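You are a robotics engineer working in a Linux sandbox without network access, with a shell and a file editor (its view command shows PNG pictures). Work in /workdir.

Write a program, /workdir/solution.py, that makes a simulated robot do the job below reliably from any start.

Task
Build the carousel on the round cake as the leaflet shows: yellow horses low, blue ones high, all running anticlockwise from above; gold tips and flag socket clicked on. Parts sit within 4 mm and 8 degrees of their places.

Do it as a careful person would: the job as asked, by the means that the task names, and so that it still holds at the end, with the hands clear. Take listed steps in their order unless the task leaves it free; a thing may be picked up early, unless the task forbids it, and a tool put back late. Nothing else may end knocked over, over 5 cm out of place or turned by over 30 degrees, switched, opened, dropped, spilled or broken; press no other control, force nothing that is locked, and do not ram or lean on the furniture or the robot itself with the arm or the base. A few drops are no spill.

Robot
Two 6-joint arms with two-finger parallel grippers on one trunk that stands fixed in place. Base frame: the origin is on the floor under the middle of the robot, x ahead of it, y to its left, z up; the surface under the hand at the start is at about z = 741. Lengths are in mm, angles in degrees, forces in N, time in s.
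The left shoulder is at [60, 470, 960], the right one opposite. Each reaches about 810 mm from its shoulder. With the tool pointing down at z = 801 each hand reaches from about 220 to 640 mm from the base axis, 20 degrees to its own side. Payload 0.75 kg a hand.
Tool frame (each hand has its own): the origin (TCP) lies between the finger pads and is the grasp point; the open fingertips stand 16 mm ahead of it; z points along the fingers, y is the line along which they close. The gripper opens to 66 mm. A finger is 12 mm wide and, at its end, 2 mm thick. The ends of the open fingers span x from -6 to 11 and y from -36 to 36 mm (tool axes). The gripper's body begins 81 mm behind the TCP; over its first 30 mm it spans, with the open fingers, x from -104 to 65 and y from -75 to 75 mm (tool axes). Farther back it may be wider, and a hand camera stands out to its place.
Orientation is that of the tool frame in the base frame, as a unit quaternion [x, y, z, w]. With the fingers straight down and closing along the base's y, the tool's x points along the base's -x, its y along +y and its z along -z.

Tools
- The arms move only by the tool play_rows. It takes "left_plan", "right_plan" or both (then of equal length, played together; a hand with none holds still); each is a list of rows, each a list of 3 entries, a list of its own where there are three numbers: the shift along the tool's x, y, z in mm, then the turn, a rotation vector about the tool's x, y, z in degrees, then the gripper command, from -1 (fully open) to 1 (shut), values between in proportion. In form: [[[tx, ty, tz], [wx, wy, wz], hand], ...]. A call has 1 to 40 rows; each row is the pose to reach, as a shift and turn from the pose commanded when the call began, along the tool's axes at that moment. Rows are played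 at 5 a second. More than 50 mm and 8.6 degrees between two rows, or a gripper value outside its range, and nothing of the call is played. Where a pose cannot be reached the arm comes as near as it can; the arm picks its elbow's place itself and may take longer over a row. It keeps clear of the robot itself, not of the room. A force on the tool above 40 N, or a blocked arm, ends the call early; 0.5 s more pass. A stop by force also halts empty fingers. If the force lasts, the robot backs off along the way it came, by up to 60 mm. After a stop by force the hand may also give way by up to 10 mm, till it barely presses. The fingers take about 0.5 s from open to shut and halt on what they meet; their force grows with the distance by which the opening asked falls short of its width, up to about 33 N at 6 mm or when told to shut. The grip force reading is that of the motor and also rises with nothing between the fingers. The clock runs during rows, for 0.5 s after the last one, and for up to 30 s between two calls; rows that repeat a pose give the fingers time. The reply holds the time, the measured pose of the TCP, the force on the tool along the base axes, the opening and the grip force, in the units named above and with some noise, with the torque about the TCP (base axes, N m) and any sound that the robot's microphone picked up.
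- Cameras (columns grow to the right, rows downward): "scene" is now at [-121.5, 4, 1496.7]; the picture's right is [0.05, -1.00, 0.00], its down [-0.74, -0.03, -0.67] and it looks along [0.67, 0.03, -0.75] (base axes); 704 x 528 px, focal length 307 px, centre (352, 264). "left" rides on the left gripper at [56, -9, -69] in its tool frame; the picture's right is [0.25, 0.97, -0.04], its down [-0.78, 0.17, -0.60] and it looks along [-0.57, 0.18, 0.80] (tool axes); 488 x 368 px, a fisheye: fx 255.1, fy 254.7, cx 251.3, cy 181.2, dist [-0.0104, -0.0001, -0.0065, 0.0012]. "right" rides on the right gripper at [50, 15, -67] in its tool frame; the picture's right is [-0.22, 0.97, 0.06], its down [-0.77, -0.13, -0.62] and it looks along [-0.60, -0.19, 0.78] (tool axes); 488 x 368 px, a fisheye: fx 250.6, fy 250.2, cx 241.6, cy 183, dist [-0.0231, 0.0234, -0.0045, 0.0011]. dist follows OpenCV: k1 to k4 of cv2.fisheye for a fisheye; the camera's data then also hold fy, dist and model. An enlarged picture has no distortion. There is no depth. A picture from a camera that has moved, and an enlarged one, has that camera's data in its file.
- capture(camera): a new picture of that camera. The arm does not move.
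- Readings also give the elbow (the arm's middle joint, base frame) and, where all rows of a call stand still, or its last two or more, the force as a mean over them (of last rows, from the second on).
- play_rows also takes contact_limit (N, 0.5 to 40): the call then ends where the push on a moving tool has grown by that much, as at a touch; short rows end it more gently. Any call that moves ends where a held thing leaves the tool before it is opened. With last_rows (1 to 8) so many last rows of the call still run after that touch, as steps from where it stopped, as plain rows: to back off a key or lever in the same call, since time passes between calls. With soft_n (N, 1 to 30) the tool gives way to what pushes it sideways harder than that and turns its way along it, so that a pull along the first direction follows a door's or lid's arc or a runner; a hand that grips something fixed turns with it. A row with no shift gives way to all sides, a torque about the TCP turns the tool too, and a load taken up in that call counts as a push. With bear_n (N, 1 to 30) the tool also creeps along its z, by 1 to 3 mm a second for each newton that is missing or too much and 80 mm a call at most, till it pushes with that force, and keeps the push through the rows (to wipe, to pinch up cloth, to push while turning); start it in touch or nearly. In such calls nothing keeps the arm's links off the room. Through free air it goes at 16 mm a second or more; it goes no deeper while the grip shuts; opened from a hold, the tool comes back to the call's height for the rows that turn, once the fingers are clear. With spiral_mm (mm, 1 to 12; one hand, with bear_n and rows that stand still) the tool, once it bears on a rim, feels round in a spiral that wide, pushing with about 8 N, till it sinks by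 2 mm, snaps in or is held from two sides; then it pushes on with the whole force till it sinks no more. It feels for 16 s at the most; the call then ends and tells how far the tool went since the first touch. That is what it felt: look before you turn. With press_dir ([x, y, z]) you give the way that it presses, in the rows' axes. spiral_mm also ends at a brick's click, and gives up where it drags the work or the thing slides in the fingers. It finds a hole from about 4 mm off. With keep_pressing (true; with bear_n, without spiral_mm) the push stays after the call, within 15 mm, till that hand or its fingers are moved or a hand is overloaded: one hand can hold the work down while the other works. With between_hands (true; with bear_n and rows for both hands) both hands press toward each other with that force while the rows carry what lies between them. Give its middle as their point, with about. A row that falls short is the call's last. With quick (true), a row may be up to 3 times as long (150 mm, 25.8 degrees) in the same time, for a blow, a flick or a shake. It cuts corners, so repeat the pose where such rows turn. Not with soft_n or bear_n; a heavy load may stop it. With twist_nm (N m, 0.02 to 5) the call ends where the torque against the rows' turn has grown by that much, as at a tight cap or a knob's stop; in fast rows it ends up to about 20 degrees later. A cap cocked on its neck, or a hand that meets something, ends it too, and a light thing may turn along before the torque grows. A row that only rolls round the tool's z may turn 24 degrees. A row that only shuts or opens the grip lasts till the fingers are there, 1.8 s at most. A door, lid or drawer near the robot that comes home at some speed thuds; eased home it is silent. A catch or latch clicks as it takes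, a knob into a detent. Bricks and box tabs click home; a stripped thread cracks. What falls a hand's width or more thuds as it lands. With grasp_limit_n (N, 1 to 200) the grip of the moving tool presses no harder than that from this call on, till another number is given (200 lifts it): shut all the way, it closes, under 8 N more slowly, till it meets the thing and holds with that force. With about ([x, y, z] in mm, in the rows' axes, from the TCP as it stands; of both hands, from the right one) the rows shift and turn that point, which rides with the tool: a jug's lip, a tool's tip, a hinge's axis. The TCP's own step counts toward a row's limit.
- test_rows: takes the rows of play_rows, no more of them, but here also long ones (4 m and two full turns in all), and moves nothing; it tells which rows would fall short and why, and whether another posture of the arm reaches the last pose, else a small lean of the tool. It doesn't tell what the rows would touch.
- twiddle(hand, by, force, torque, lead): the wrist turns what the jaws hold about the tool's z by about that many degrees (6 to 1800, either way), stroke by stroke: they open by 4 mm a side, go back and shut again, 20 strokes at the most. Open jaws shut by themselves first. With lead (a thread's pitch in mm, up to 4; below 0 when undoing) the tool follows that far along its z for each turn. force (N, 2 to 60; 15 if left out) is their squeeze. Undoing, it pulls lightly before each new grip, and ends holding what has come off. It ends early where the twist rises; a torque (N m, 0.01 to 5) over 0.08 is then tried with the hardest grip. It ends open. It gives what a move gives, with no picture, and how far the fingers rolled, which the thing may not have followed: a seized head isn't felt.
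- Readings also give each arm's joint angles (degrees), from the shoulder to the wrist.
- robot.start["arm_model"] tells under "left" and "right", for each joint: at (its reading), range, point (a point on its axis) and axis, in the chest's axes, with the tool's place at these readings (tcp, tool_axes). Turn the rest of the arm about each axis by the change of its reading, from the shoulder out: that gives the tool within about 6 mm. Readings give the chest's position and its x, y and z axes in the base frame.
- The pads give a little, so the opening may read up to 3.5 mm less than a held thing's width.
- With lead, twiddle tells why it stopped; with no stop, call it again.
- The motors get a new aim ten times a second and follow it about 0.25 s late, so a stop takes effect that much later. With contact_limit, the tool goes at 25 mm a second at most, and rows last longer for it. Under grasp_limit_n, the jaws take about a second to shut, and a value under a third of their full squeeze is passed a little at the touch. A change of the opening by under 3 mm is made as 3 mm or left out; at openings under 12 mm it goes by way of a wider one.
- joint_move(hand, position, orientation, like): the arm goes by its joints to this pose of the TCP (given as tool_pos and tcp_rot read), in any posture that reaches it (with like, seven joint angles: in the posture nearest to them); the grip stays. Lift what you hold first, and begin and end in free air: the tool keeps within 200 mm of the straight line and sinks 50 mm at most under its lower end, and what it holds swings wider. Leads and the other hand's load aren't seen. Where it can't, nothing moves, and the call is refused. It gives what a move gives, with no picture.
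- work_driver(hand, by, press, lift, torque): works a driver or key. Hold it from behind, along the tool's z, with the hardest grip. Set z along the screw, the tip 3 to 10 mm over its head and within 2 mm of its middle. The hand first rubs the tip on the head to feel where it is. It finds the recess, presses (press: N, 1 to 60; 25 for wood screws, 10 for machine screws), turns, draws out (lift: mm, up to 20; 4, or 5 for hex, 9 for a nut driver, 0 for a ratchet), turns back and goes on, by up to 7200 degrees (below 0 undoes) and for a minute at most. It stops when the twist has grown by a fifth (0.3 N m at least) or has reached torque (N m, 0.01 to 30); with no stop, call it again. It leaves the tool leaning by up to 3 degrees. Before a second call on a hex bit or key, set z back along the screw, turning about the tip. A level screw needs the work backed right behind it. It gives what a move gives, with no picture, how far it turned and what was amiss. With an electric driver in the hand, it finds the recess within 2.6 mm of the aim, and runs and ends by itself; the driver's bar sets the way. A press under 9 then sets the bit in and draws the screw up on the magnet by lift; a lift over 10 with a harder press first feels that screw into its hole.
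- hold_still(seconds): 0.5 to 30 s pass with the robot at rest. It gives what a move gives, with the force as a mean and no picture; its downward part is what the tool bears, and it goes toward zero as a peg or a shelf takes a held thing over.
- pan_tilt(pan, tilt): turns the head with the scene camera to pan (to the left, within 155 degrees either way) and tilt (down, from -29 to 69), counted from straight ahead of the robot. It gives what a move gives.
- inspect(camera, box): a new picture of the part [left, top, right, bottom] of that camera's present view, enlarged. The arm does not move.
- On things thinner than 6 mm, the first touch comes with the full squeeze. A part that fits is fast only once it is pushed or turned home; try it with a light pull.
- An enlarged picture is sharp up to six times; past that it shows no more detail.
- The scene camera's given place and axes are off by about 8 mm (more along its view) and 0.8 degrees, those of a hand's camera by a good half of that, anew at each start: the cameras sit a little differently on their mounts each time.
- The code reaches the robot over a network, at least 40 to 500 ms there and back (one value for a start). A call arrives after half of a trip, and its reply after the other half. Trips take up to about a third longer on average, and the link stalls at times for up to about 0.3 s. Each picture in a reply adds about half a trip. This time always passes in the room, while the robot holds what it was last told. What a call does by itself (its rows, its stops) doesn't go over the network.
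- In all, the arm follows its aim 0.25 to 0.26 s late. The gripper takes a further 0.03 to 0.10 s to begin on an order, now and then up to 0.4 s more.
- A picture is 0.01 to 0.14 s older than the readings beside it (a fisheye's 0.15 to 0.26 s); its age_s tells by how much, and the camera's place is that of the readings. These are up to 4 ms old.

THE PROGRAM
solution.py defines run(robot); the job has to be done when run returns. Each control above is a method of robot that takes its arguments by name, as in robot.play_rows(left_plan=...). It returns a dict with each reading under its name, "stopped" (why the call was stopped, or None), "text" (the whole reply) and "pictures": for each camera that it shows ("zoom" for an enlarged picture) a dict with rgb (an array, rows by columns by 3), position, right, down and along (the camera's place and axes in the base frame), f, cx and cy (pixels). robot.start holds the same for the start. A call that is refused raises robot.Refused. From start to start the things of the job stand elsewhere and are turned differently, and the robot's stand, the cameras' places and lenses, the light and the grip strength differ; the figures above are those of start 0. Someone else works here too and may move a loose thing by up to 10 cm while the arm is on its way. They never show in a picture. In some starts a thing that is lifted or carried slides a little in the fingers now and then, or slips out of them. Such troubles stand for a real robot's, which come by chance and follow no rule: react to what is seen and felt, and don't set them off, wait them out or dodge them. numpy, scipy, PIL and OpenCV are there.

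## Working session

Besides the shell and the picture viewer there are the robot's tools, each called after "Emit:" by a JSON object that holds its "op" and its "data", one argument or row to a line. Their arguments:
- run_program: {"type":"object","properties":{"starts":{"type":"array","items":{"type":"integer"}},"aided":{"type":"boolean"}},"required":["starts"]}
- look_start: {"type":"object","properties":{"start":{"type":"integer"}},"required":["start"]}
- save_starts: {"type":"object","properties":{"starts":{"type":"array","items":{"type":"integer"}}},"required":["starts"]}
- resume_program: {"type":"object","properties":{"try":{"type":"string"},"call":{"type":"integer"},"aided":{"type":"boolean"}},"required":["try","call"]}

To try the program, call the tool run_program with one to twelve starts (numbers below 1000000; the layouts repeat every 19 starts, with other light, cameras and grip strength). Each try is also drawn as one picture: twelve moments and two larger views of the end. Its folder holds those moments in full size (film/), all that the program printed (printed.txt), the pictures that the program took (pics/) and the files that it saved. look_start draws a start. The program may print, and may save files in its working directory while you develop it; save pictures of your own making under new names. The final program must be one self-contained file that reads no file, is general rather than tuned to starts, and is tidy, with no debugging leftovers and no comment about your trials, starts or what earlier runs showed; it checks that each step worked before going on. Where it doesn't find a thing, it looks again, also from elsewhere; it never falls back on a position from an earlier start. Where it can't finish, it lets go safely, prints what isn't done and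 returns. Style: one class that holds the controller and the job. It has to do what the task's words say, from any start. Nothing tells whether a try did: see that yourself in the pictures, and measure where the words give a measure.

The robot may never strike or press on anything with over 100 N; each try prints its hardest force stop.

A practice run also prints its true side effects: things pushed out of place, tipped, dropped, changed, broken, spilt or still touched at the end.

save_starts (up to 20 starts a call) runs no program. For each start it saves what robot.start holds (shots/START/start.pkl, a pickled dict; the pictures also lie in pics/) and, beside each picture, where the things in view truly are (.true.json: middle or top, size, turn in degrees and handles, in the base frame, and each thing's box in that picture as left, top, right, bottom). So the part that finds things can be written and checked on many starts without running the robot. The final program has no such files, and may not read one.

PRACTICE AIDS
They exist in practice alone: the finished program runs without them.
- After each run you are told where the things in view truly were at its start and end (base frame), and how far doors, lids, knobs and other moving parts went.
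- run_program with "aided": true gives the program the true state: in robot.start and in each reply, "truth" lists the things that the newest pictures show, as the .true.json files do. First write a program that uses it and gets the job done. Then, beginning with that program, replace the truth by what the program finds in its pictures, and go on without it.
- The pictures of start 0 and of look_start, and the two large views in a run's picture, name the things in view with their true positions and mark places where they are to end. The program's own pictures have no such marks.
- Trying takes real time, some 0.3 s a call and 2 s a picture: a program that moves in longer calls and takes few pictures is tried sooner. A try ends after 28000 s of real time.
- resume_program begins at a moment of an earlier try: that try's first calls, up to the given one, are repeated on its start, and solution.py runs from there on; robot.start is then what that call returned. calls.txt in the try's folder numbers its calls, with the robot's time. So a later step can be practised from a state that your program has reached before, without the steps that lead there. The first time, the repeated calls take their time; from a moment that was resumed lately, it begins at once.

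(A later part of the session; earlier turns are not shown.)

```bash
cd /workdir; cat src/m_ctl.py src/f_holds.py; cat dev/x9.py dev/xa.py dev/mk.sh dev/rep.sh; cat dev/dbg.py
```

```text
class Carousel:
    """The controller of both arms, and the job."""

    def __init__(self, robot):
        self.robot = robot
        self.arms = [Record(hand=hand, flaws=np.zeros(len(FLAW_SPREAD)), trim=np.zeros(6), friction=0.9 * FRICTION,
                            bias=np.zeros(6), grip=-1.0, held=None, grasp=None, hold=None) for hand in HANDS]
        self.lenses = dict(robot.start["pictures"])
        self.balance = dict.fromkeys(self.lenses, 1.0)
        self.scale, self.clicked, self.setbacks, self.last_hold = 1.02, False, 0, Record(cost=0)
        self.parts, self.lost, self.seats = [], [], []
        self.take_readings(robot.start)
        for arm in self.arms:
            arm.mount = inv(arm.T) @ camera_pose(self.lenses[arm.hand])

    # ------------------------------------------------------------ moving

    def take_readings(self, reply):
        """Notes where the arms are; the joint angles are sharpened with the reading of the tool's pose."""
        self.reply = reply
        self.clicked |= any(sound in str(reply.get("heard")) for sound in ("snap", "click"))
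        weights = np.repeat([1 / 0.3, 1 / 0.07], 3)
        for arm in self.arms:
            q = np.delete(reply[f"{arm.hand}_joint angles"], 2) * JOINT_SIGN[arm.hand]
            T = pose(Rotation.from_quat(reply[f"{arm.hand}_tcp_rot"]).as_matrix(), reply[f"{arm.hand}_tool_pos"])
            J = jacobian(arm.hand, q) * weights[:, None]
            arm.q = q + np.linalg.solve(J.T @ J + np.eye(6) / 0.035 ** 2, J.T @ (weights * difference(T, tool_pose(arm.hand, q))))
            arm.T = nudged(true_pose(arm.hand, arm.q, arm.flaws), arm.bias)
            arm.opening = reply[f"{arm.hand}_grip_width"]
            if arm.held:
                arm.held.T = arm.T @ arm.grasp

    @staticmethod
    def reading_for(arm, T):
        """The joint readings at which the tool truly has the pose T."""
        q = joints_for(arm.hand, T) - arm.flaws[:6]
        for _ in range(3):
            J = jacobian(arm.hand, q)
            q = q + np.linalg.solve(J.T @ J + 0.002 * np.eye(6), J.T @ difference(T, true_pose(arm.hand, q, arm.flaws)))
        return q

    def play(self, arm, commands, **options):
        """Plays joint commands as rows, dividing the long ones."""
        path = [arm.command]
        for command in commands:
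            lengths = [(jacobian(arm.hand, q) @ (command - path[-1])).reshape(2, 3) for q in np.linspace(path[-1], command, 5)]
            path.extend(np.linspace(path[-1], command, int((norm(lengths, axis=2) / [36, 6.5]).max()) + 2)[1:])
        for first in range(1, len(path), 40):
            batch = path[first:first + 40]
            back = inv(tool_pose(arm.hand, arm.command))
            steps = [difference(back @ tool_pose(arm.hand, q), np.eye(4)) for q in batch]
            rows = [[step[:3].tolist(), step[3:].tolist(), arm.grip] for step in steps]
            self.take_readings(self.robot.play_rows(**{f"{arm.hand}_plan": rows}, **options))
            arm.command = arm.q if self.reply["stopped"] else batch[-1]
            if arm.held and (arm.opening < arm.least_opening or "left the tool" in str(self.reply["stopped"])):
                part, arm.held = arm.held, None
                self.lose(part)
                self.open_to(arm, arm.hold.width + 10)
                raise RuntimeError(f"the {part.kind} slipped out of the fingers")
            require(not self.reply["stopped"], self.reply["stopped"])

    @staticmethod
    def command_for(arm, q, direction):
        """The command that brings the joints to q against their sag and their friction; the shoulder's grows with its load."""
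        droop = sag(arm.hand, q)
        return q - droop + arm.trim + arm.friction * direction * [1, 0.26 + 0.64 * abs(droop[1]), 1, 1, 1, 1]

    def glide(self, arm, postures):
        """Runs through the postures without stopping."""
        commands = [self.command_for(arm, goal, np.clip((goal - q) / 0.1, -1, 1)) for q, goal in zip([arm.q, *postures], postures)]
        self.play(arm, commands + 2 * commands[-1:])

    def step(self, arm, T, learn=True, stride=6.0):
        """A straight move to the pose T. What is left over teaches the controller the joints' sag and friction."""
        way = difference(T, arm.T)
        count = max(2, int(max(norm(way[:3]) / stride, norm(way[3:]) / 3)) + 1)
        postures = [arm.q] + [self.reading_for(arm, nudged(nudged(arm.T, way * k / count), -arm.bias)) for k in range(1, count + 1)]
        commands = []
        for k, q in enumerate(postures[1:]):
            direction = np.clip((q - postures[max(k - 5, 0)]) / [0.05, 0.08, 0.14, 0.14, 0.14, 0.2], -1, 1)
            commands.append(self.command_for(arm, q, direction))
        self.play(arm, commands + 2 * commands[-1:])
        if learn:
            short = np.clip(postures[-1] - arm.q, -0.5, 0.5)
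            arm.trim = np.clip(arm.trim + 0.2 * short, -0.6, 0.6)
            arm.friction = np.clip(arm.friction + 0.08 * short * direction, 0.5 * FRICTION, 1.5 * FRICTION)

    def press(self, arm):
        """Pushes straight down, harder and harder until something clicks, and lets up again."""
        start, J, across = arm.q, jacobian(arm.hand, arm.q)[:3], np.zeros(2)
        for force in range(6, 34, 3):
            drift = J[:2] @ (arm.q - start)
            if self.clicked or norm(drift) > 8 or norm(self.reply[f"{arm.hand}_contact_force"]) > 35:
                break
            across = np.clip(across - 0.8 * drift, -5, 5)
            command = start - sag(arm.hand, start) + np.degrees([*across, -force] @ J) / 1000 / STIFFNESS
            self.play(arm, [(arm.command + command) / 2] + [command] * 3)
        self.play(arm, np.linspace(arm.command, arm.q - sag(arm.hand, arm.q), 5))

    def park(self, arm):
        T = tool_pose(arm.hand, PARKED)
        self.take_readings(self.robot.joint_move(
            hand=arm.hand, position=T[:3, 3].tolist(), orientation=Rotation.from_matrix(T[:3, :3]).as_quat().tolist(),
            like=np.insert(PARKED * JOINT_SIGN[arm.hand], 2, 0).tolist()))
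        arm.command = PARKED

    def open_to(self, arm, opening, **options):
        before, arm.grip = arm.grip, float(np.clip(1 - opening / 33, -1, 1))
        if arm.grip != before:
            self.play(arm, [arm.command] * 4, **options)

    # ------------------------------------------------------------ cameras

    def camera(self, arm):
        return arm.T @ arm.mount if arm else self.scene_camera

    def shoot(self, arm, points, border):
        """An enlarged view of the points and so many mm around them, by an arm's camera or (None) the head's."""
        name, T = arm.hand if arm else "scene", self.camera(arm)
        lens = self.lenses[name]
        X = apply(inv(T), np.reshape(points, (-1, 3)))
        off_axis = np.arctan2(norm(X[:, :2], axis=1), X[:, 2])
        X, off_axis = X[off_axis < 1], off_axis[off_axis < 1]
        if len(X) == 0:
            return None
        pixels = [lens["cx"], lens["cy"]] + lens["f"] * unit(X[:, :2]) * (off_axis if arm else np.tan(off_axis))[:, None]
        pad = lens["f"] * border / norm(X, axis=1, keepdims=True)
        size, aspect = np.array(lens["rgb"].shape[1::-1]), np.array([1, 1] if arm else [4 / 3, 1])
        low, high = np.clip([(pixels - pad).min(0), (pixels + pad).max(0)], 0, size)
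        half = aspect * np.clip(((high - low) / aspect).max(), size[0] / aspect[0] / 6, size[1] - 2) / 2
        middle = np.clip((low + high) / 2, half + 0.5, size - half - 0.5)
        picture = self.robot.inspect(camera=name, box=np.r_[middle - half, middle + half].tolist())["pictures"]["zoom"]
        return make_view(picture, T, self.balance[name])

    def observe(self, eyes, bodies, freedoms, points, border):
        """Fits the bodies to new pictures of the points, and learns from them where the hands are.

        Gives the quality of each body's outline in each picture."""
        views = [self.shoot(eye, points, border) for eye in eyes]
        hands = [self.hand_body(arm) for arm in self.arms]
        freedoms = freedoms + [freedom([view], view.T, 0.3, 0) for eye, view in zip(eyes, views) if view and not eye]
        for arm, hand in zip(self.arms, hands):
            riders = [arm.held] + [view for eye, view in zip(eyes, views) if eye is arm]
            freedoms.append(freedom([hand, *filter(None, riders)], arm.T, 1.0, 0.25))
        pairs = [(view, body) for body in bodies for view in views if view]
        traces, _ = fit_outlines(pairs, freedoms, [self.cake, *self.boards, *self.pegs, *self.parts, *hands])
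        for arm, hand in zip(self.arms, hands):
            arm.T, arm.bias = hand.T, difference(hand.T, true_pose(arm.hand, arm.q, arm.flaws))
            if arm.held:
                arm.grasp = inv(arm.T) @ arm.held.T
        for trace in traces:
            # A pole looks the same all along, so its end has to fit as well.
            end = trace.weights[trace.points[:, 2] < 2.5]
            if trace.body.pieces is self.shapes["pole"] and len(end) > 2:
                trace.quality = min(trace.quality, end.mean() + 0.1)
        qualities = iter(trace.quality for trace in traces)
        return np.array([[next(qualities) if view else 0.0 for view in views] for _ in bodies])

    @staticmethod
    def looking(arm, target, azimuth, dip, distance, roll=0):
        """The tool pose from which the hand's camera sees the target clear of the fingers."""
        along = circle(np.cos(np.radians(dip)), -np.sin(np.radians(dip)), azimuth)
        axes = frame(along, -UP) @ turn("z", roll) @ frame([-0.35, 0, 0.94], [1, 0, 0]).T
        return shift(*target - distance * along) @ axes @ shift(*-arm.mount[:3, 3])

    # ------------------------------------------------------------ calibration

    def search_cake(self):
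        """Tries the greenest spots on the table until one shows the cake's holes."""
        wide = make_view(self.robot.capture(camera="scene")["pictures"]["scene"], self.scene_camera)
        places = patch(330, 6) + [520, 0, 812]
        green = -band_mean(sample(wide.tones[..., 0], project(wide, places)), -6, 95, 6)
        peaks = green == ndimage.maximum_filter(green, 21)
        for place in places[peaks][np.argsort(-green[peaks])][:4]:
            for border in (150, 190):
                sight = sight_cake(self.shoot(None, place - 10 * UP, border), shift(*place), self.scale)
                if sight:
                    return sight
        return None

    def set_balance(self, name, sight):
        """White balance from the cake's mint, where that is not overexposed."""
        near_side = bearing(apply(inv(sight.cake), sight.view.T[:3, 3])) + np.linspace(-50, 50, 60)
        mint = np.r_[circle(np.array([[30], [45], [78]]), 0.0, np.arange(0, 360, 6)), [circle(97, -46, near_side)]]
        rgb = sample(sight.view.rgb, project(sight.view, apply(sight.cake, mint * self.scale)))
        brightest = rgb.max(2)
        tones = np.median(tones_of(rgb[brightest <= max(250, np.percentile(brightest, 10))]), 0)
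        self.balance[name] = self.balance[name] * np.exp([-0.26 - tones[0], 0, -0.02 - tones[1]])

    def sight_fingers(self, arm, opening):
        self.open_to(arm, opening)
        view = self.shoot(arm, apply(arm.T, [(2, -opening / 2, 8), (2, opening / 2, 8)]), 22)
        return view, Record(T=np.eye(4), pieces=finger_shape(arm.opening))

    @staticmethod
    def find_mount(arm, pairs):
        """Fits the camera's place on the hand to the fingers: each view makes a guess, and the fingertips in all views judge it."""
        views = [view for view, _ in pairs]

        def fitted(some, start, mm):
            for view in views:
                view.T = start
            fit_outlines(some, [freedom(views, start, mm, 0.15)], [])
            traces = [trace_outline(view, fingers, [], [], False) for view, fingers in pairs]
            tips = np.concatenate([trace.weights[trace.points[:, 2] > -5] for trace in traces] + [[0]])
            return Record(mount=views[0].T, quality=tips.mean())

        guess = max((fitted([pair], arm.mount, mm) for pair, mm in product(pairs, (3, 6))), key=lambda fit: fit.quality)
        best = fitted(pairs, guess.mount, 0.2)
        require(best.quality > 0.6, f"the {arm.hand} camera does not see the fingers")
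        arm.mount = best.mount
        return best.quality

    def solve_calibration(self, sights):
        """Finds the cake's pose and size, the head camera's pose and the arms' flaws that explain all sights."""
        count = len(FLAW_SPREAD)
        spread = np.r_[50, 50, 50, 10, 0.025, 6, 6, 6, 0.6, 0.6, 0.6, FLAW_SPREAD, FLAW_SPREAD]
        rough = shift(*sights[0].cake[:3, 3]) @ turn("z", bearing(sights[0].cake[:, 0]))

        def unpack(x):
            x = x * spread
            return (nudged(rough, np.r_[x[:3], 0, 0, x[3]]), 1.02 + x[4], nudged(sights[0].view.T, x[5:11]),
                    dict(zip(HANDS, x[11:].reshape(2, count))))

        def misfit(sight, state, play=0):
            cake, scale, head, flaws = state
            arm = sight.arm
            T = true_pose(arm.hand, sight.q + play, flaws[arm.hand]) @ arm.mount if arm else head
            return (project(sight.view, apply(cake, sight.points * scale), T) - sight.pixels).ravel()

        def misfits(x):
            state = unpack(x)
            return np.concatenate([W @ misfit(sight, state) for W, sight in zip(whiteners, sights)] + [x])

        first, whiteners = unpack(np.zeros(len(spread))), []
        for sight in sights:
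            J = np.array([misfit(sight, first, play) - misfit(sight, first) for play in np.diag(JOINT_PLAY)])
            whiteners.append(inv(np.linalg.cholesky(J.T @ J + 0.13 ** 2 * np.eye(J.shape[1]))))
        self.cake.T, self.scale, self.scene_camera, flaws = unpack(
            least_squares(misfits, np.zeros(len(spread)), loss="soft_l1", f_scale=3, ftol=1e-4).x)
        for arm in self.arms:
            arm.flaws = flaws[arm.hand]
        self.take_readings(self.reply)

    def calibrate(self):
        """Looks at the cake with the head and, from many postures, with each hand."""
        for arm in self.arms:
            self.park(arm)
        for pan, tilt in ((0, 50), (6, 46), (-6, 54)):
            self.robot.pan_tilt(pan=pan, tilt=tilt)
            self.scene_camera = camera_pose(self.robot.capture(camera="scene")["pictures"]["scene"])
            sights = [self.search_cake()]
            if sights[0]:
                break
        else:
            raise RuntimeError("the cake was not found")
        sights[0].arm = None
        self.set_balance("scene", sights[0])
        self.cake = Record(T=shift(*sights[0].cake[:3, 3]) @ turn("z", bearing(sights[0].cake[:, 0])))
        middle = self.cake.T[:3, 3]
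        for arm, side in zip(self.arms, (-1, 1)):
            fingers, before = [], len(sights)
            for swing, dip, distance, roll in CALIBRATION_VIEWS:
                T = self.looking(arm, middle, bearing(middle - SHOULDER[arm.hand]) + side * swing, dip, distance, side * roll)
                q = joints_for(arm.hand, T)
                if joint_room(q) < 0:
                    continue
                self.glide(arm, [q])
                fingers.append(self.sight_fingers(arm, (20, 66, 40)[len(fingers) % 3]))
                self.open_to(arm, 66)
                sight = sight_cake(self.shoot(arm, middle - 20 * UP, 145), self.cake.T, self.scale)
                if sight:
                    sight.arm, sight.q = arm, arm.q
                    sights.append(sight)
            require(len(sights) >= before + 4, f"the {arm.hand} camera does not see the cake")
            self.find_mount(arm, fingers)
            self.set_balance(arm.hand, sights[before])
            self.glide(arm, [PARKED])
        still_there = find_marks(self.shoot(None, middle - 10 * UP, 150), sights[0].cake, self.scale)[0]
        require(len(still_there) >= 0.7 * len(sights[0].points), "the cake was moved while it was measured")
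        self.solve_calibration(sights)



# ---------------------------------------------------------------- how the parts are held, and where they go

PAD, FINGERTIP = shift(2.5, 0, 9), 16
TILTS = (-30, -15, 0, 15, 25, 32, 38, 44, 50, 55, 60, 66)
HORSE_HOLDS = [(x, z, 12.3, (0, 180)) for x, z in ((0, 22), (-10, 21), (12, 24))]
# Where the pads take a part: x, height, its width there, and the azimuths from which the fingers may come.
HOLDS = {"column": [(0, 108, 27, [0])], "pole": [(0, z, 5.7, [0]) for z in (112, 133)],
         "short spacer": [(0, 11, 16.2, [0])], "tall spacer": [(0, 25, 16.2, [0])],
         "yellow horse": HORSE_HOLDS, "blue horse": HORSE_HOLDS, "canopy": [(0, 37, 26.6, range(0, 360, 10))],
         "tip": [(0, 11, 15.1, [0])], "socket": [(0, 26, 17, [0])], "flag": [(0, 45, 4.5, (0, 180))]}
# The same for a part that lies on its side, and how far the fingertips may then reach past that point.
LYING_TILTS = (-75, -60, -45, 45, 60, 75, 90)
LYING_HORSE_HOLD = (-5, 19, 48, (90, 270), 4)
LYING_HOLDS = {"column": (0, 100, 27, [0], 7), "pole": (0, 95, 5.7, [0], 3), "short spacer": (0, 7, 16.2, [0], 6),
               "tall spacer": (0, 22, 16.2, [0], 6), "yellow horse": LYING_HORSE_HOLD, "blue horse": LYING_HORSE_HOLD,
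               "tip": (0, 7, 15.1, [0], 6), "socket": (0, 23, 17, [0], 7), "flag": (2, 43.2, 19, (90, 270), 2.5)}
# Under the canopy, the open fingers come in almost level, round a horse's tail or nose: the point, the azimuth, the tilt.
HORSE_FORKS = [((x, 0, 13), azimuth - np.sign(x) * slant, tilt)
               for (x, azimuth), slant, tilt in product(((-29, 0), (25, 180)), range(6, 35, 4), range(55, 81, 5))]
CLICKED = ("tip", "socket")
SQUEEZE = {"canopy": 4.5, "tip": 40, "socket": 40}
HOVER, FORK_RUN, GUIDE_PLAY = 45, 60, 7
HOLE_DEPTH, CANOPY_LEVEL, TIP_DEPTH, FLAG_DEPTH = 33.4, 91.4, 9.0, 13.0


def tool_at(x, z, azimuth, tilt, depth):
    """The tool's pose in a part's frame, with the fingertips so deep past a point."""
    return shift(x, 0, z) @ turn("z", azimuth) @ turn("y", 180 - tilt) @ shift(-PAD[0, 3], 0, depth - FINGERTIP)


def holds_of(kind, scale):
    """All ways to hold a part, each with the tool's pose in the part's frame."""
    def hold(x, z, width, azimuth, tilt, depth, cost):
        return Record(T=tool_at(x * scale, z * scale, azimuth, tilt, depth), width=width * scale,
                      cost=cost + ((tilt - 40) / 25) ** 2 / (1 + cost // 4))

    holds = [hold(x, z, width, azimuth, tilt, FINGERTIP - PAD[2, 3], 0.3 * rank)
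             for rank, (x, z, width, azimuths) in enumerate(HOLDS[kind]) for azimuth, tilt in product(azimuths, TILTS)]
    if kind in LYING_HOLDS:
        x, z, width, azimuths, depth = LYING_HOLDS[kind]
        holds += [hold(x, z, width, azimuth, tilt, depth, 24) for azimuth, tilt in product(azimuths, LYING_TILTS)]
    return holds


def is_upright(T):
    return abs(T[2, 2]) > 0.95


def alike_poses(kind, T, height):
    """The poses in which a part looks the same as in T."""
    either_way_up = kind.split()[-1] in ("pole", "spacer") and not is_upright(T)
    ends = [T] + [T @ shift(z=height) @ turn("x", 180)] * either_way_up
    return [end @ turn("z", yaw) for end in ends for yaw in range(0, 360, 180 if kind == "canopy" else 10 if is_round(kind) else 360)]

@after('observe')
def _(c,r,eyes,bodies,*a):
    if len(bodies)==1: s=next(s for s in c.seats if s.part is bodies[0]); print('  o',c.robot.n,difference(s.part.T,s.T).round(1),r.round(2),(truth(c,'horse',mid(c,s.part)) or [0]*3)[2],round(bearing(s.T[:,0])),eyes[0].T[:3,3].round(1))
def experiment(c):
    c.clicked=False; restore(c,'035_start61',1058); Spy.log=1
    c.inspect_and_mend(c.storeys[1]+c.seats[9:13])
    for s in c.seats[9:11]:
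        for e in (8,-8):
            s.T=s.T@turn('z',e); print('== turn',s.kind,e); c.fill(s)
    c.leave(); judge(c)
def experiment(c):
    c.build(); judge(c); print('DONE',sum(bool(s.part) for s in c.seats),c.reply['t'])
#!/bin/sh
cd /workdir; cat src/[a-y]_*.py dev/dbg.py dev/$1.py > solution.py; python -m py_compile solution.py
cd /workdir/runs; date
for d in $1_start*; do echo "--- $d"; cut -c1-110 $d/notes.txt | uniq -f1 | head -${2:-25}; [ -z "$3" ] || grep JUDGE $d/debug.txt | python -c "
import sys,re
for l in sys.stdin:
    o=[]
    for p in l.split('JUDGE')[1].split('|'):
        if not p.strip(): continue
        w=p.split(); d={x[0]:float(x[1:]) for x in w[1:]}
        if w[0] in('flag','cano','tip','sock') or d['t']>3 or abs(d.get('y',0))>3 or (d['r']>20 and abs(d['a'])>2): o.append(p.strip())
    print('   J',len(l.split('|')),' | '.join(o))"; done

# ======== development wrapper
import pickle, time, traceback
np.set_printoptions(precision=2,suppress=True,linewidth=200)
LOG=[]
import builtins; _out=open('debug.txt','w'); NOTES=[]
def print(*a,**k):
    t=' '.join(map(str,a)); _out.write(t+'\n'); _out.flush()
    if not t.startswith((' ','==','CHECK')) or 'STOP' in t or ('SOUND' in t and 'snap' not in t): NOTES.append(f'{Spy.me.n} '+t.strip()[:110])
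def keep(tag,**k):
    if tag=='fit': pickle.dump(k,open('fit_%04d.pkl'%k['n'],'ab'))
    else: LOG.append((tag,k))
def thing(r,name): return [t for t in r['truth'] if name in t['name']]
class Spy:
    def __init__(s,robot): s.r=robot; s.start=robot.start; s.Refused=robot.Refused; s.n=0; s.last=None; Spy.me=s
    def __getattr__(s,name):
        def f(**k):
            s.n+=1; r=getattr(s.r,name)(**k)
            if r.get('pictures'): s.last=r
            if getattr(Spy,'yaw',0) and name in('play_rows',): watch_yaw(s,s.r.inspect(camera='scene',box=[200,100,520,340]) if Spy.yaw==2 else r)
            for ln in r['text'].splitlines():
                if any(w in ln.lower() for w in('sound','heard')): print('  SOUND',s.n,ln[:150])
            if r.get('stopped'): print('  STOP',s.n,r['stopped'])
            return r
        return f
def watch_yaw(s,r):
    H=sorted(thing(r,'horse'),key=lambda t:t['centre'][0]+2*t['centre'][1]); y=[t['yaw'] for t in H]
    if y!=getattr(s,'ys',0): s.ys=y; print('   yaw',s.n,[f.name for f in traceback.extract_stack()[-8:-3] if f.name not in('w','_play','play')][-3:],y,[t['yaw'] for t in sorted(thing(r,'carousel pole'),key=lambda t:t['centre'][0]+2*t['centre'][1])])
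def run(robot):
    try:
        if robot.start['t']>1: c=Carousel.__new__(Carousel); c.robot=Spy(robot)
        else: c=Carousel(Spy(robot))
        experiment(c)
    except Exception: print(' '+traceback.format_exc()); print(traceback.format_exc().splitlines()[-1])
    finally: pickle.dump(LOG,open('log.pkl','wb')); open('notes.txt','w').write('\n'.join(NOTES)+'\n'); builtins.print(len(NOTES),'notes')
_mv=make_view
def make_view(picture,T,balance=1.0):
    v=_mv(picture,T,balance); v.raw=dict(jpg=cv2.imencode('.jpg',np.asarray(picture['rgb'],np.uint8),[1,97,7,0x111111])[1],f=picture['f'],cx=picture['cx'],cy=picture['cy']); v.balance=balance; return v
def pv(v): return (v.raw,v.T.copy(),v.balance)

_fo=fit_outlines
def fit_outlines(pairs,freedoms,others,**k):
    if not getattr(Spy,'log',0) or __import__('sys')._getframe(1).f_code.co_name!='observe': return _fo(pairs,freedoms,others,**k)
    vs={id(v):v for v,_ in pairs}; st=[(v,v.rgb,v.tones) for v in vs.values()]
    for v in vs.values(): v.rgb=v.tones=None
    keep('fit',n=Spy.me.n,blob=pickle.dumps((pairs,freedoms,others,k)))
    for v,a,b in st: v.rgb,v.tones=a,b
    return _fo(pairs,freedoms,others,**k)
def checkpoint(c,tag):
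    pickle.dump({k:v for k,v in c.__dict__.items() if k!='robot'},open(f'state_{c.robot.n}.pkl','wb')); print('CHECKPOINT',tag,c.robot.n,c.reply['t'])
def restore(c,run,n):
    c.__dict__.update(pickle.load(open(f'/workdir/runs/{run}/state_{n}.pkl','rb'))); c.storeys=c.seats[:13],c.seats[13:]; c.robot.n=n; q=[a.T for a in c.arms]; c.take_readings(c.robot.start); print('replay differs',[norm(a.T[:3,3]-T[:3,3]).round(2) for a,T in zip(c.arms,q)])
def truth(c,name,near):
    t=thing(c.robot.last,name); t=t and min(t,key=lambda t:norm(np.array(t['centre'])-near)); return t and (t['centre'],t['tilt'],t['yaw'],t['foot_top_z'])
def mid(c,p): return apply(p.T,(c.skins[p.kind].min(0)+c.skins[p.kind].max(0))/2)
def lean(T): return np.degrees(T[:2,2])

_pl=Carousel.play
def _play(c,arm,commands,**o):
    q0,c0=arm.q,arm.command; r=_pl(c,arm,commands,**o)
    keep('play',n=c.robot.n,h=arm.hand,q0=q0,c0=c0,cmd=np.array(commands),q=arm.q,trim=arm.trim,fr=arm.friction,held=arm.held and arm.held.kind,by=traceback.extract_stack()[-2].name,F=c.reply[arm.hand+'_contact_force'],M=c.reply[arm.hand+'_ft_torque'],w=arm.opening,text=c.reply['text']); return r
Carousel.play=_play
def refresh(c):
    parts=c.parts; c.build_models(); c.parts=parts; old=c.seats; c.list_seats()
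    for a,b in zip(old,c.seats): b.part=a.part
    for p in parts: p.pieces=c.shapes[p.kind]
def after(name):
    def deco(g):
        f=getattr(Carousel,name)
        def w(c,*a,**k):
            t=time.process_time(); r=f(c,*a,**k); c._cpu=time.process_time()-t; g(c,r,*a,**k); return r
        setattr(Carousel,name,w)
    return deco
@after('observe')
def _(c,r,*a): c.qualities=r
@after('choose')
def _(c,r,seat): print('==',c.robot.n,seat.kind,r[1].arm.hand,'cost %.1f'%r[1].cost,'tilt',round(np.degrees(np.arctan2(-r[1].hold.T[2,0],-r[1].hold.T[2,2]))),'at',r[0].T[:3,3].round(),'cpu %.1f'%c._cpu)
@after('survey')
def _(c,r,*a):
    m={k:c.missing(k) for k in KIT if c.missing(k)}
    if m or c._cpu>8: print(' survey',c.robot.n,m,'cpu %.1f'%c._cpu)
@after('lose')
def _(c,r,p): print('lose',p.kind,p.T[:3,3].round(),traceback.extract_stack()[-3].name)
@after('adopt')
def _(c,r,cands,most):
    if c.lost:
        for p in sorted(cands,key=lambda p:-p.merit)[:4]: print('spot' if any(p is q for q in c.parts) else '  cand',p.kind,p.T[:3,3].round(),'up %.1f like %.2f q %.2f merit %.2f'%(p.T[2,2],p.likeness,p.quality,p.merit))
@after('search')
def _(c,r,kind): print('search',kind,'missing',c.missing(kind),'cpu %.1f'%c._cpu)
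@after('look_at_part')
def _(c,r,arm,p): print('  p',c.robot.n,p.T[:3,3].round(1),arm.bias.round(1),c.qualities.ravel().round(2))
@after('look_in_hand')
def _(c,r,arm): print(' took' if r else 'UNSEEN',c.robot.n,arm.opening,difference(arm.grasp@arm.hold.T@PAD,PAD).round(1),c.qualities.ravel().round(2))
@after('look_at_joint')
def _(c,r,seat,reach): print('  j',c.robot.n,r.round(1),lean(reach.arm.held.T).round(1),c.qualities.ravel().round(1),difference(reach.arm.grasp@reach.arm.hold.T@PAD,PAD).round(1),'g%.1f'%norm((c.top_of(seat.guide.part)-seat.T[:3,3])[:2]))
@after('press')
def _(c,r,arm): print('  press',c.robot.n,c.clicked,' '.join('%d,%d,%d@%.1f'%(*k['F'],tool_pose(arm.hand,k['q'])[2,3]%100) for t,k in LOG[-11:] if t=='play' and k['by']=='press'))
@after('check_seat')
def _(c,r,seat): p=seat.part; print('  end',c.robot.n,difference(p.T,seat.T).round(1),c.qualities.ravel().round(1),'truth' in c.robot.last and truth(c,p.kind.split()[-1],mid(c,p)))
@after('find_boards')
def _(c,r): print(' boards' if not c.seats else 'BOARDS',c.robot.n,[(b.T[:2,3].round(),round(b.quality,2)) for b in c.boards])
@after('view_boards')
def _(c,r): print('  vb',*[round(trace_outline(v,b,[c.cake,*c.parts],[],False).quality/b.quality,2) for v,b in zip(r,c.boards)])
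@after('measure_cake')
def _(c,r,rough):
    if r.count<7 or rough is not c.cake.T: print('cake',r.count,difference(r.T,c.cake.T).round(1))
@after('correct')
def _(c,r,seat): print('corrected',seat.kind)
@after('turn_horse')
def _(c,r,seat): print('turned',seat.kind,difference(seat.part.T,seat.T).round(1),c.qualities.round(2),'truth' in c.robot.last and truth(c,'horse',mid(c,seat.part)))
@after('review')
def _(c,r,seats):
    for s,q in zip(seats,c.qualities): print('BAD' if c.sits_badly(s) else '  rev',s.kind,difference(s.part.T,s.T).round(1),q.round(1))
@after('put_down')
def _(c,r,arm,T): print('  down',c.robot.n,arm.T[:3,3].round())
@after('prepare')
def _(c,r): Spy.log=1; checkpoint(c,'ready')
@after('fill')
def _(c,r,seat):
    if getattr(Spy,'cp',0)!=c.robot.n: Spy.cp=c.robot.n; checkpoint(c,seat.kind)
def judge(c):
    r=c.robot.inspect(camera='scene',box=[200,100,520,340]); T=r.get('truth',[]); C=[t for t in T if 'cake' in t['name']]
    if not C: return
    C=C[0]; o=[]
    for t in T:
        d=np.array(t['centre'])-C['centre']
        if t is not C and norm(d[:2])<110: o.append('%s r%.0f a%.0f z%.0f t%d'%(t['name'].split()[-1][:4],norm(d[:2]),wrapped(bearing(d)-C['yaw']-45,90),d[2],t['tilt'])+(' y%.0f'%wrapped(t['yaw']-C['yaw']-45*('horse' in t['name']),90) if t['name'].split()[-1] in('horse','flag','canopy') else ''))
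    print(' JUDGE',' | '.join(o))
_fm=Carousel.find_mount
def _fm2(arm,pairs):
    g=arm.mount; t=time.process_time(); q=_fm(arm,pairs); print(' mount',arm.hand,'%.2f'%q,difference(arm.mount,g).round(1),'cpu %.1f'%(time.process_time()-t))
Carousel.find_mount=staticmethod(_fm2)
@after('solve_calibration')
def _(c,r,sights): print(' calib',len(sights),c.scale,[a.flaws[15:18].round(1) for a in c.arms],c.balance)
```

```bash
cd /workdir; ls runs | tail -20; ls runs/039*; cat runs/039*/printed.txt | head -50; wc runs/039*/debug.txt
```

```text
033_start54
033_start55
033_start56
034_start117
035_start102
035_start103
035_start106
035_start117
035_start121
035_start124
035_start57
035_start58
035_start59
035_start60
035_start61
035_start62
036_start61
037_start61
038_start117
039_start61
calls.txt
debug.txt
film
film.png
fit_1069.pkl
fit_1078.pkl
fit_1085.pkl
fit_1088.pkl
fit_1091.pkl
fit_1094.pkl
fit_1097.pkl
fit_1100.pkl
fit_1103.pkl
fit_1106.pkl
fit_1109.pkl
fit_1114.pkl
fit_1121.pkl
fit_1128.pkl
fit_1132.pkl
fit_1135.pkl
fit_1138.pkl
fit_1141.pkl
fit_1144.pkl
fit_1147.pkl
fit_1150.pkl
fit_1153.pkl
fit_1156.pkl
fit_1159.pkl
fit_1162.pkl
fit_1167.pkl
fit_1173.pkl
fit_1176.pkl
fit_1179.pkl
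fit_1183.pkl
fit_1186.pkl
fit_1189.pkl
fit_1192.pkl
fit_1195.pkl
fit_1200.pkl
fit_1206.pkl
fit_1212.pkl
fit_1215.pkl
fit_1218.pkl
fit_1221.pkl
fit_1224.pkl
fit_1227.pkl
fit_1230.pkl
fit_1233.pkl
fit_1236.pkl
fit_1239.pkl
fit_1245.pkl
fit_1251.pkl
fit_1255.pkl
fit_1259.pkl
fit_1262.pkl
fit_1265.pkl
fit_1268.pkl
fit_1271.pkl
fit_1274.pkl
fit_1277.pkl
fit_1280.pkl
fit_1283.pkl
fit_1287.pkl
log.pkl
notes.txt
pics
printed.txt
solution.py
state_1073.pkl
state_1114.pkl
state_1167.pkl
state_1200.pkl
state_1245.pkl
state_1287.pkl
7 notes
  86 1339 6874 runs/039_start61/debug.txt
```

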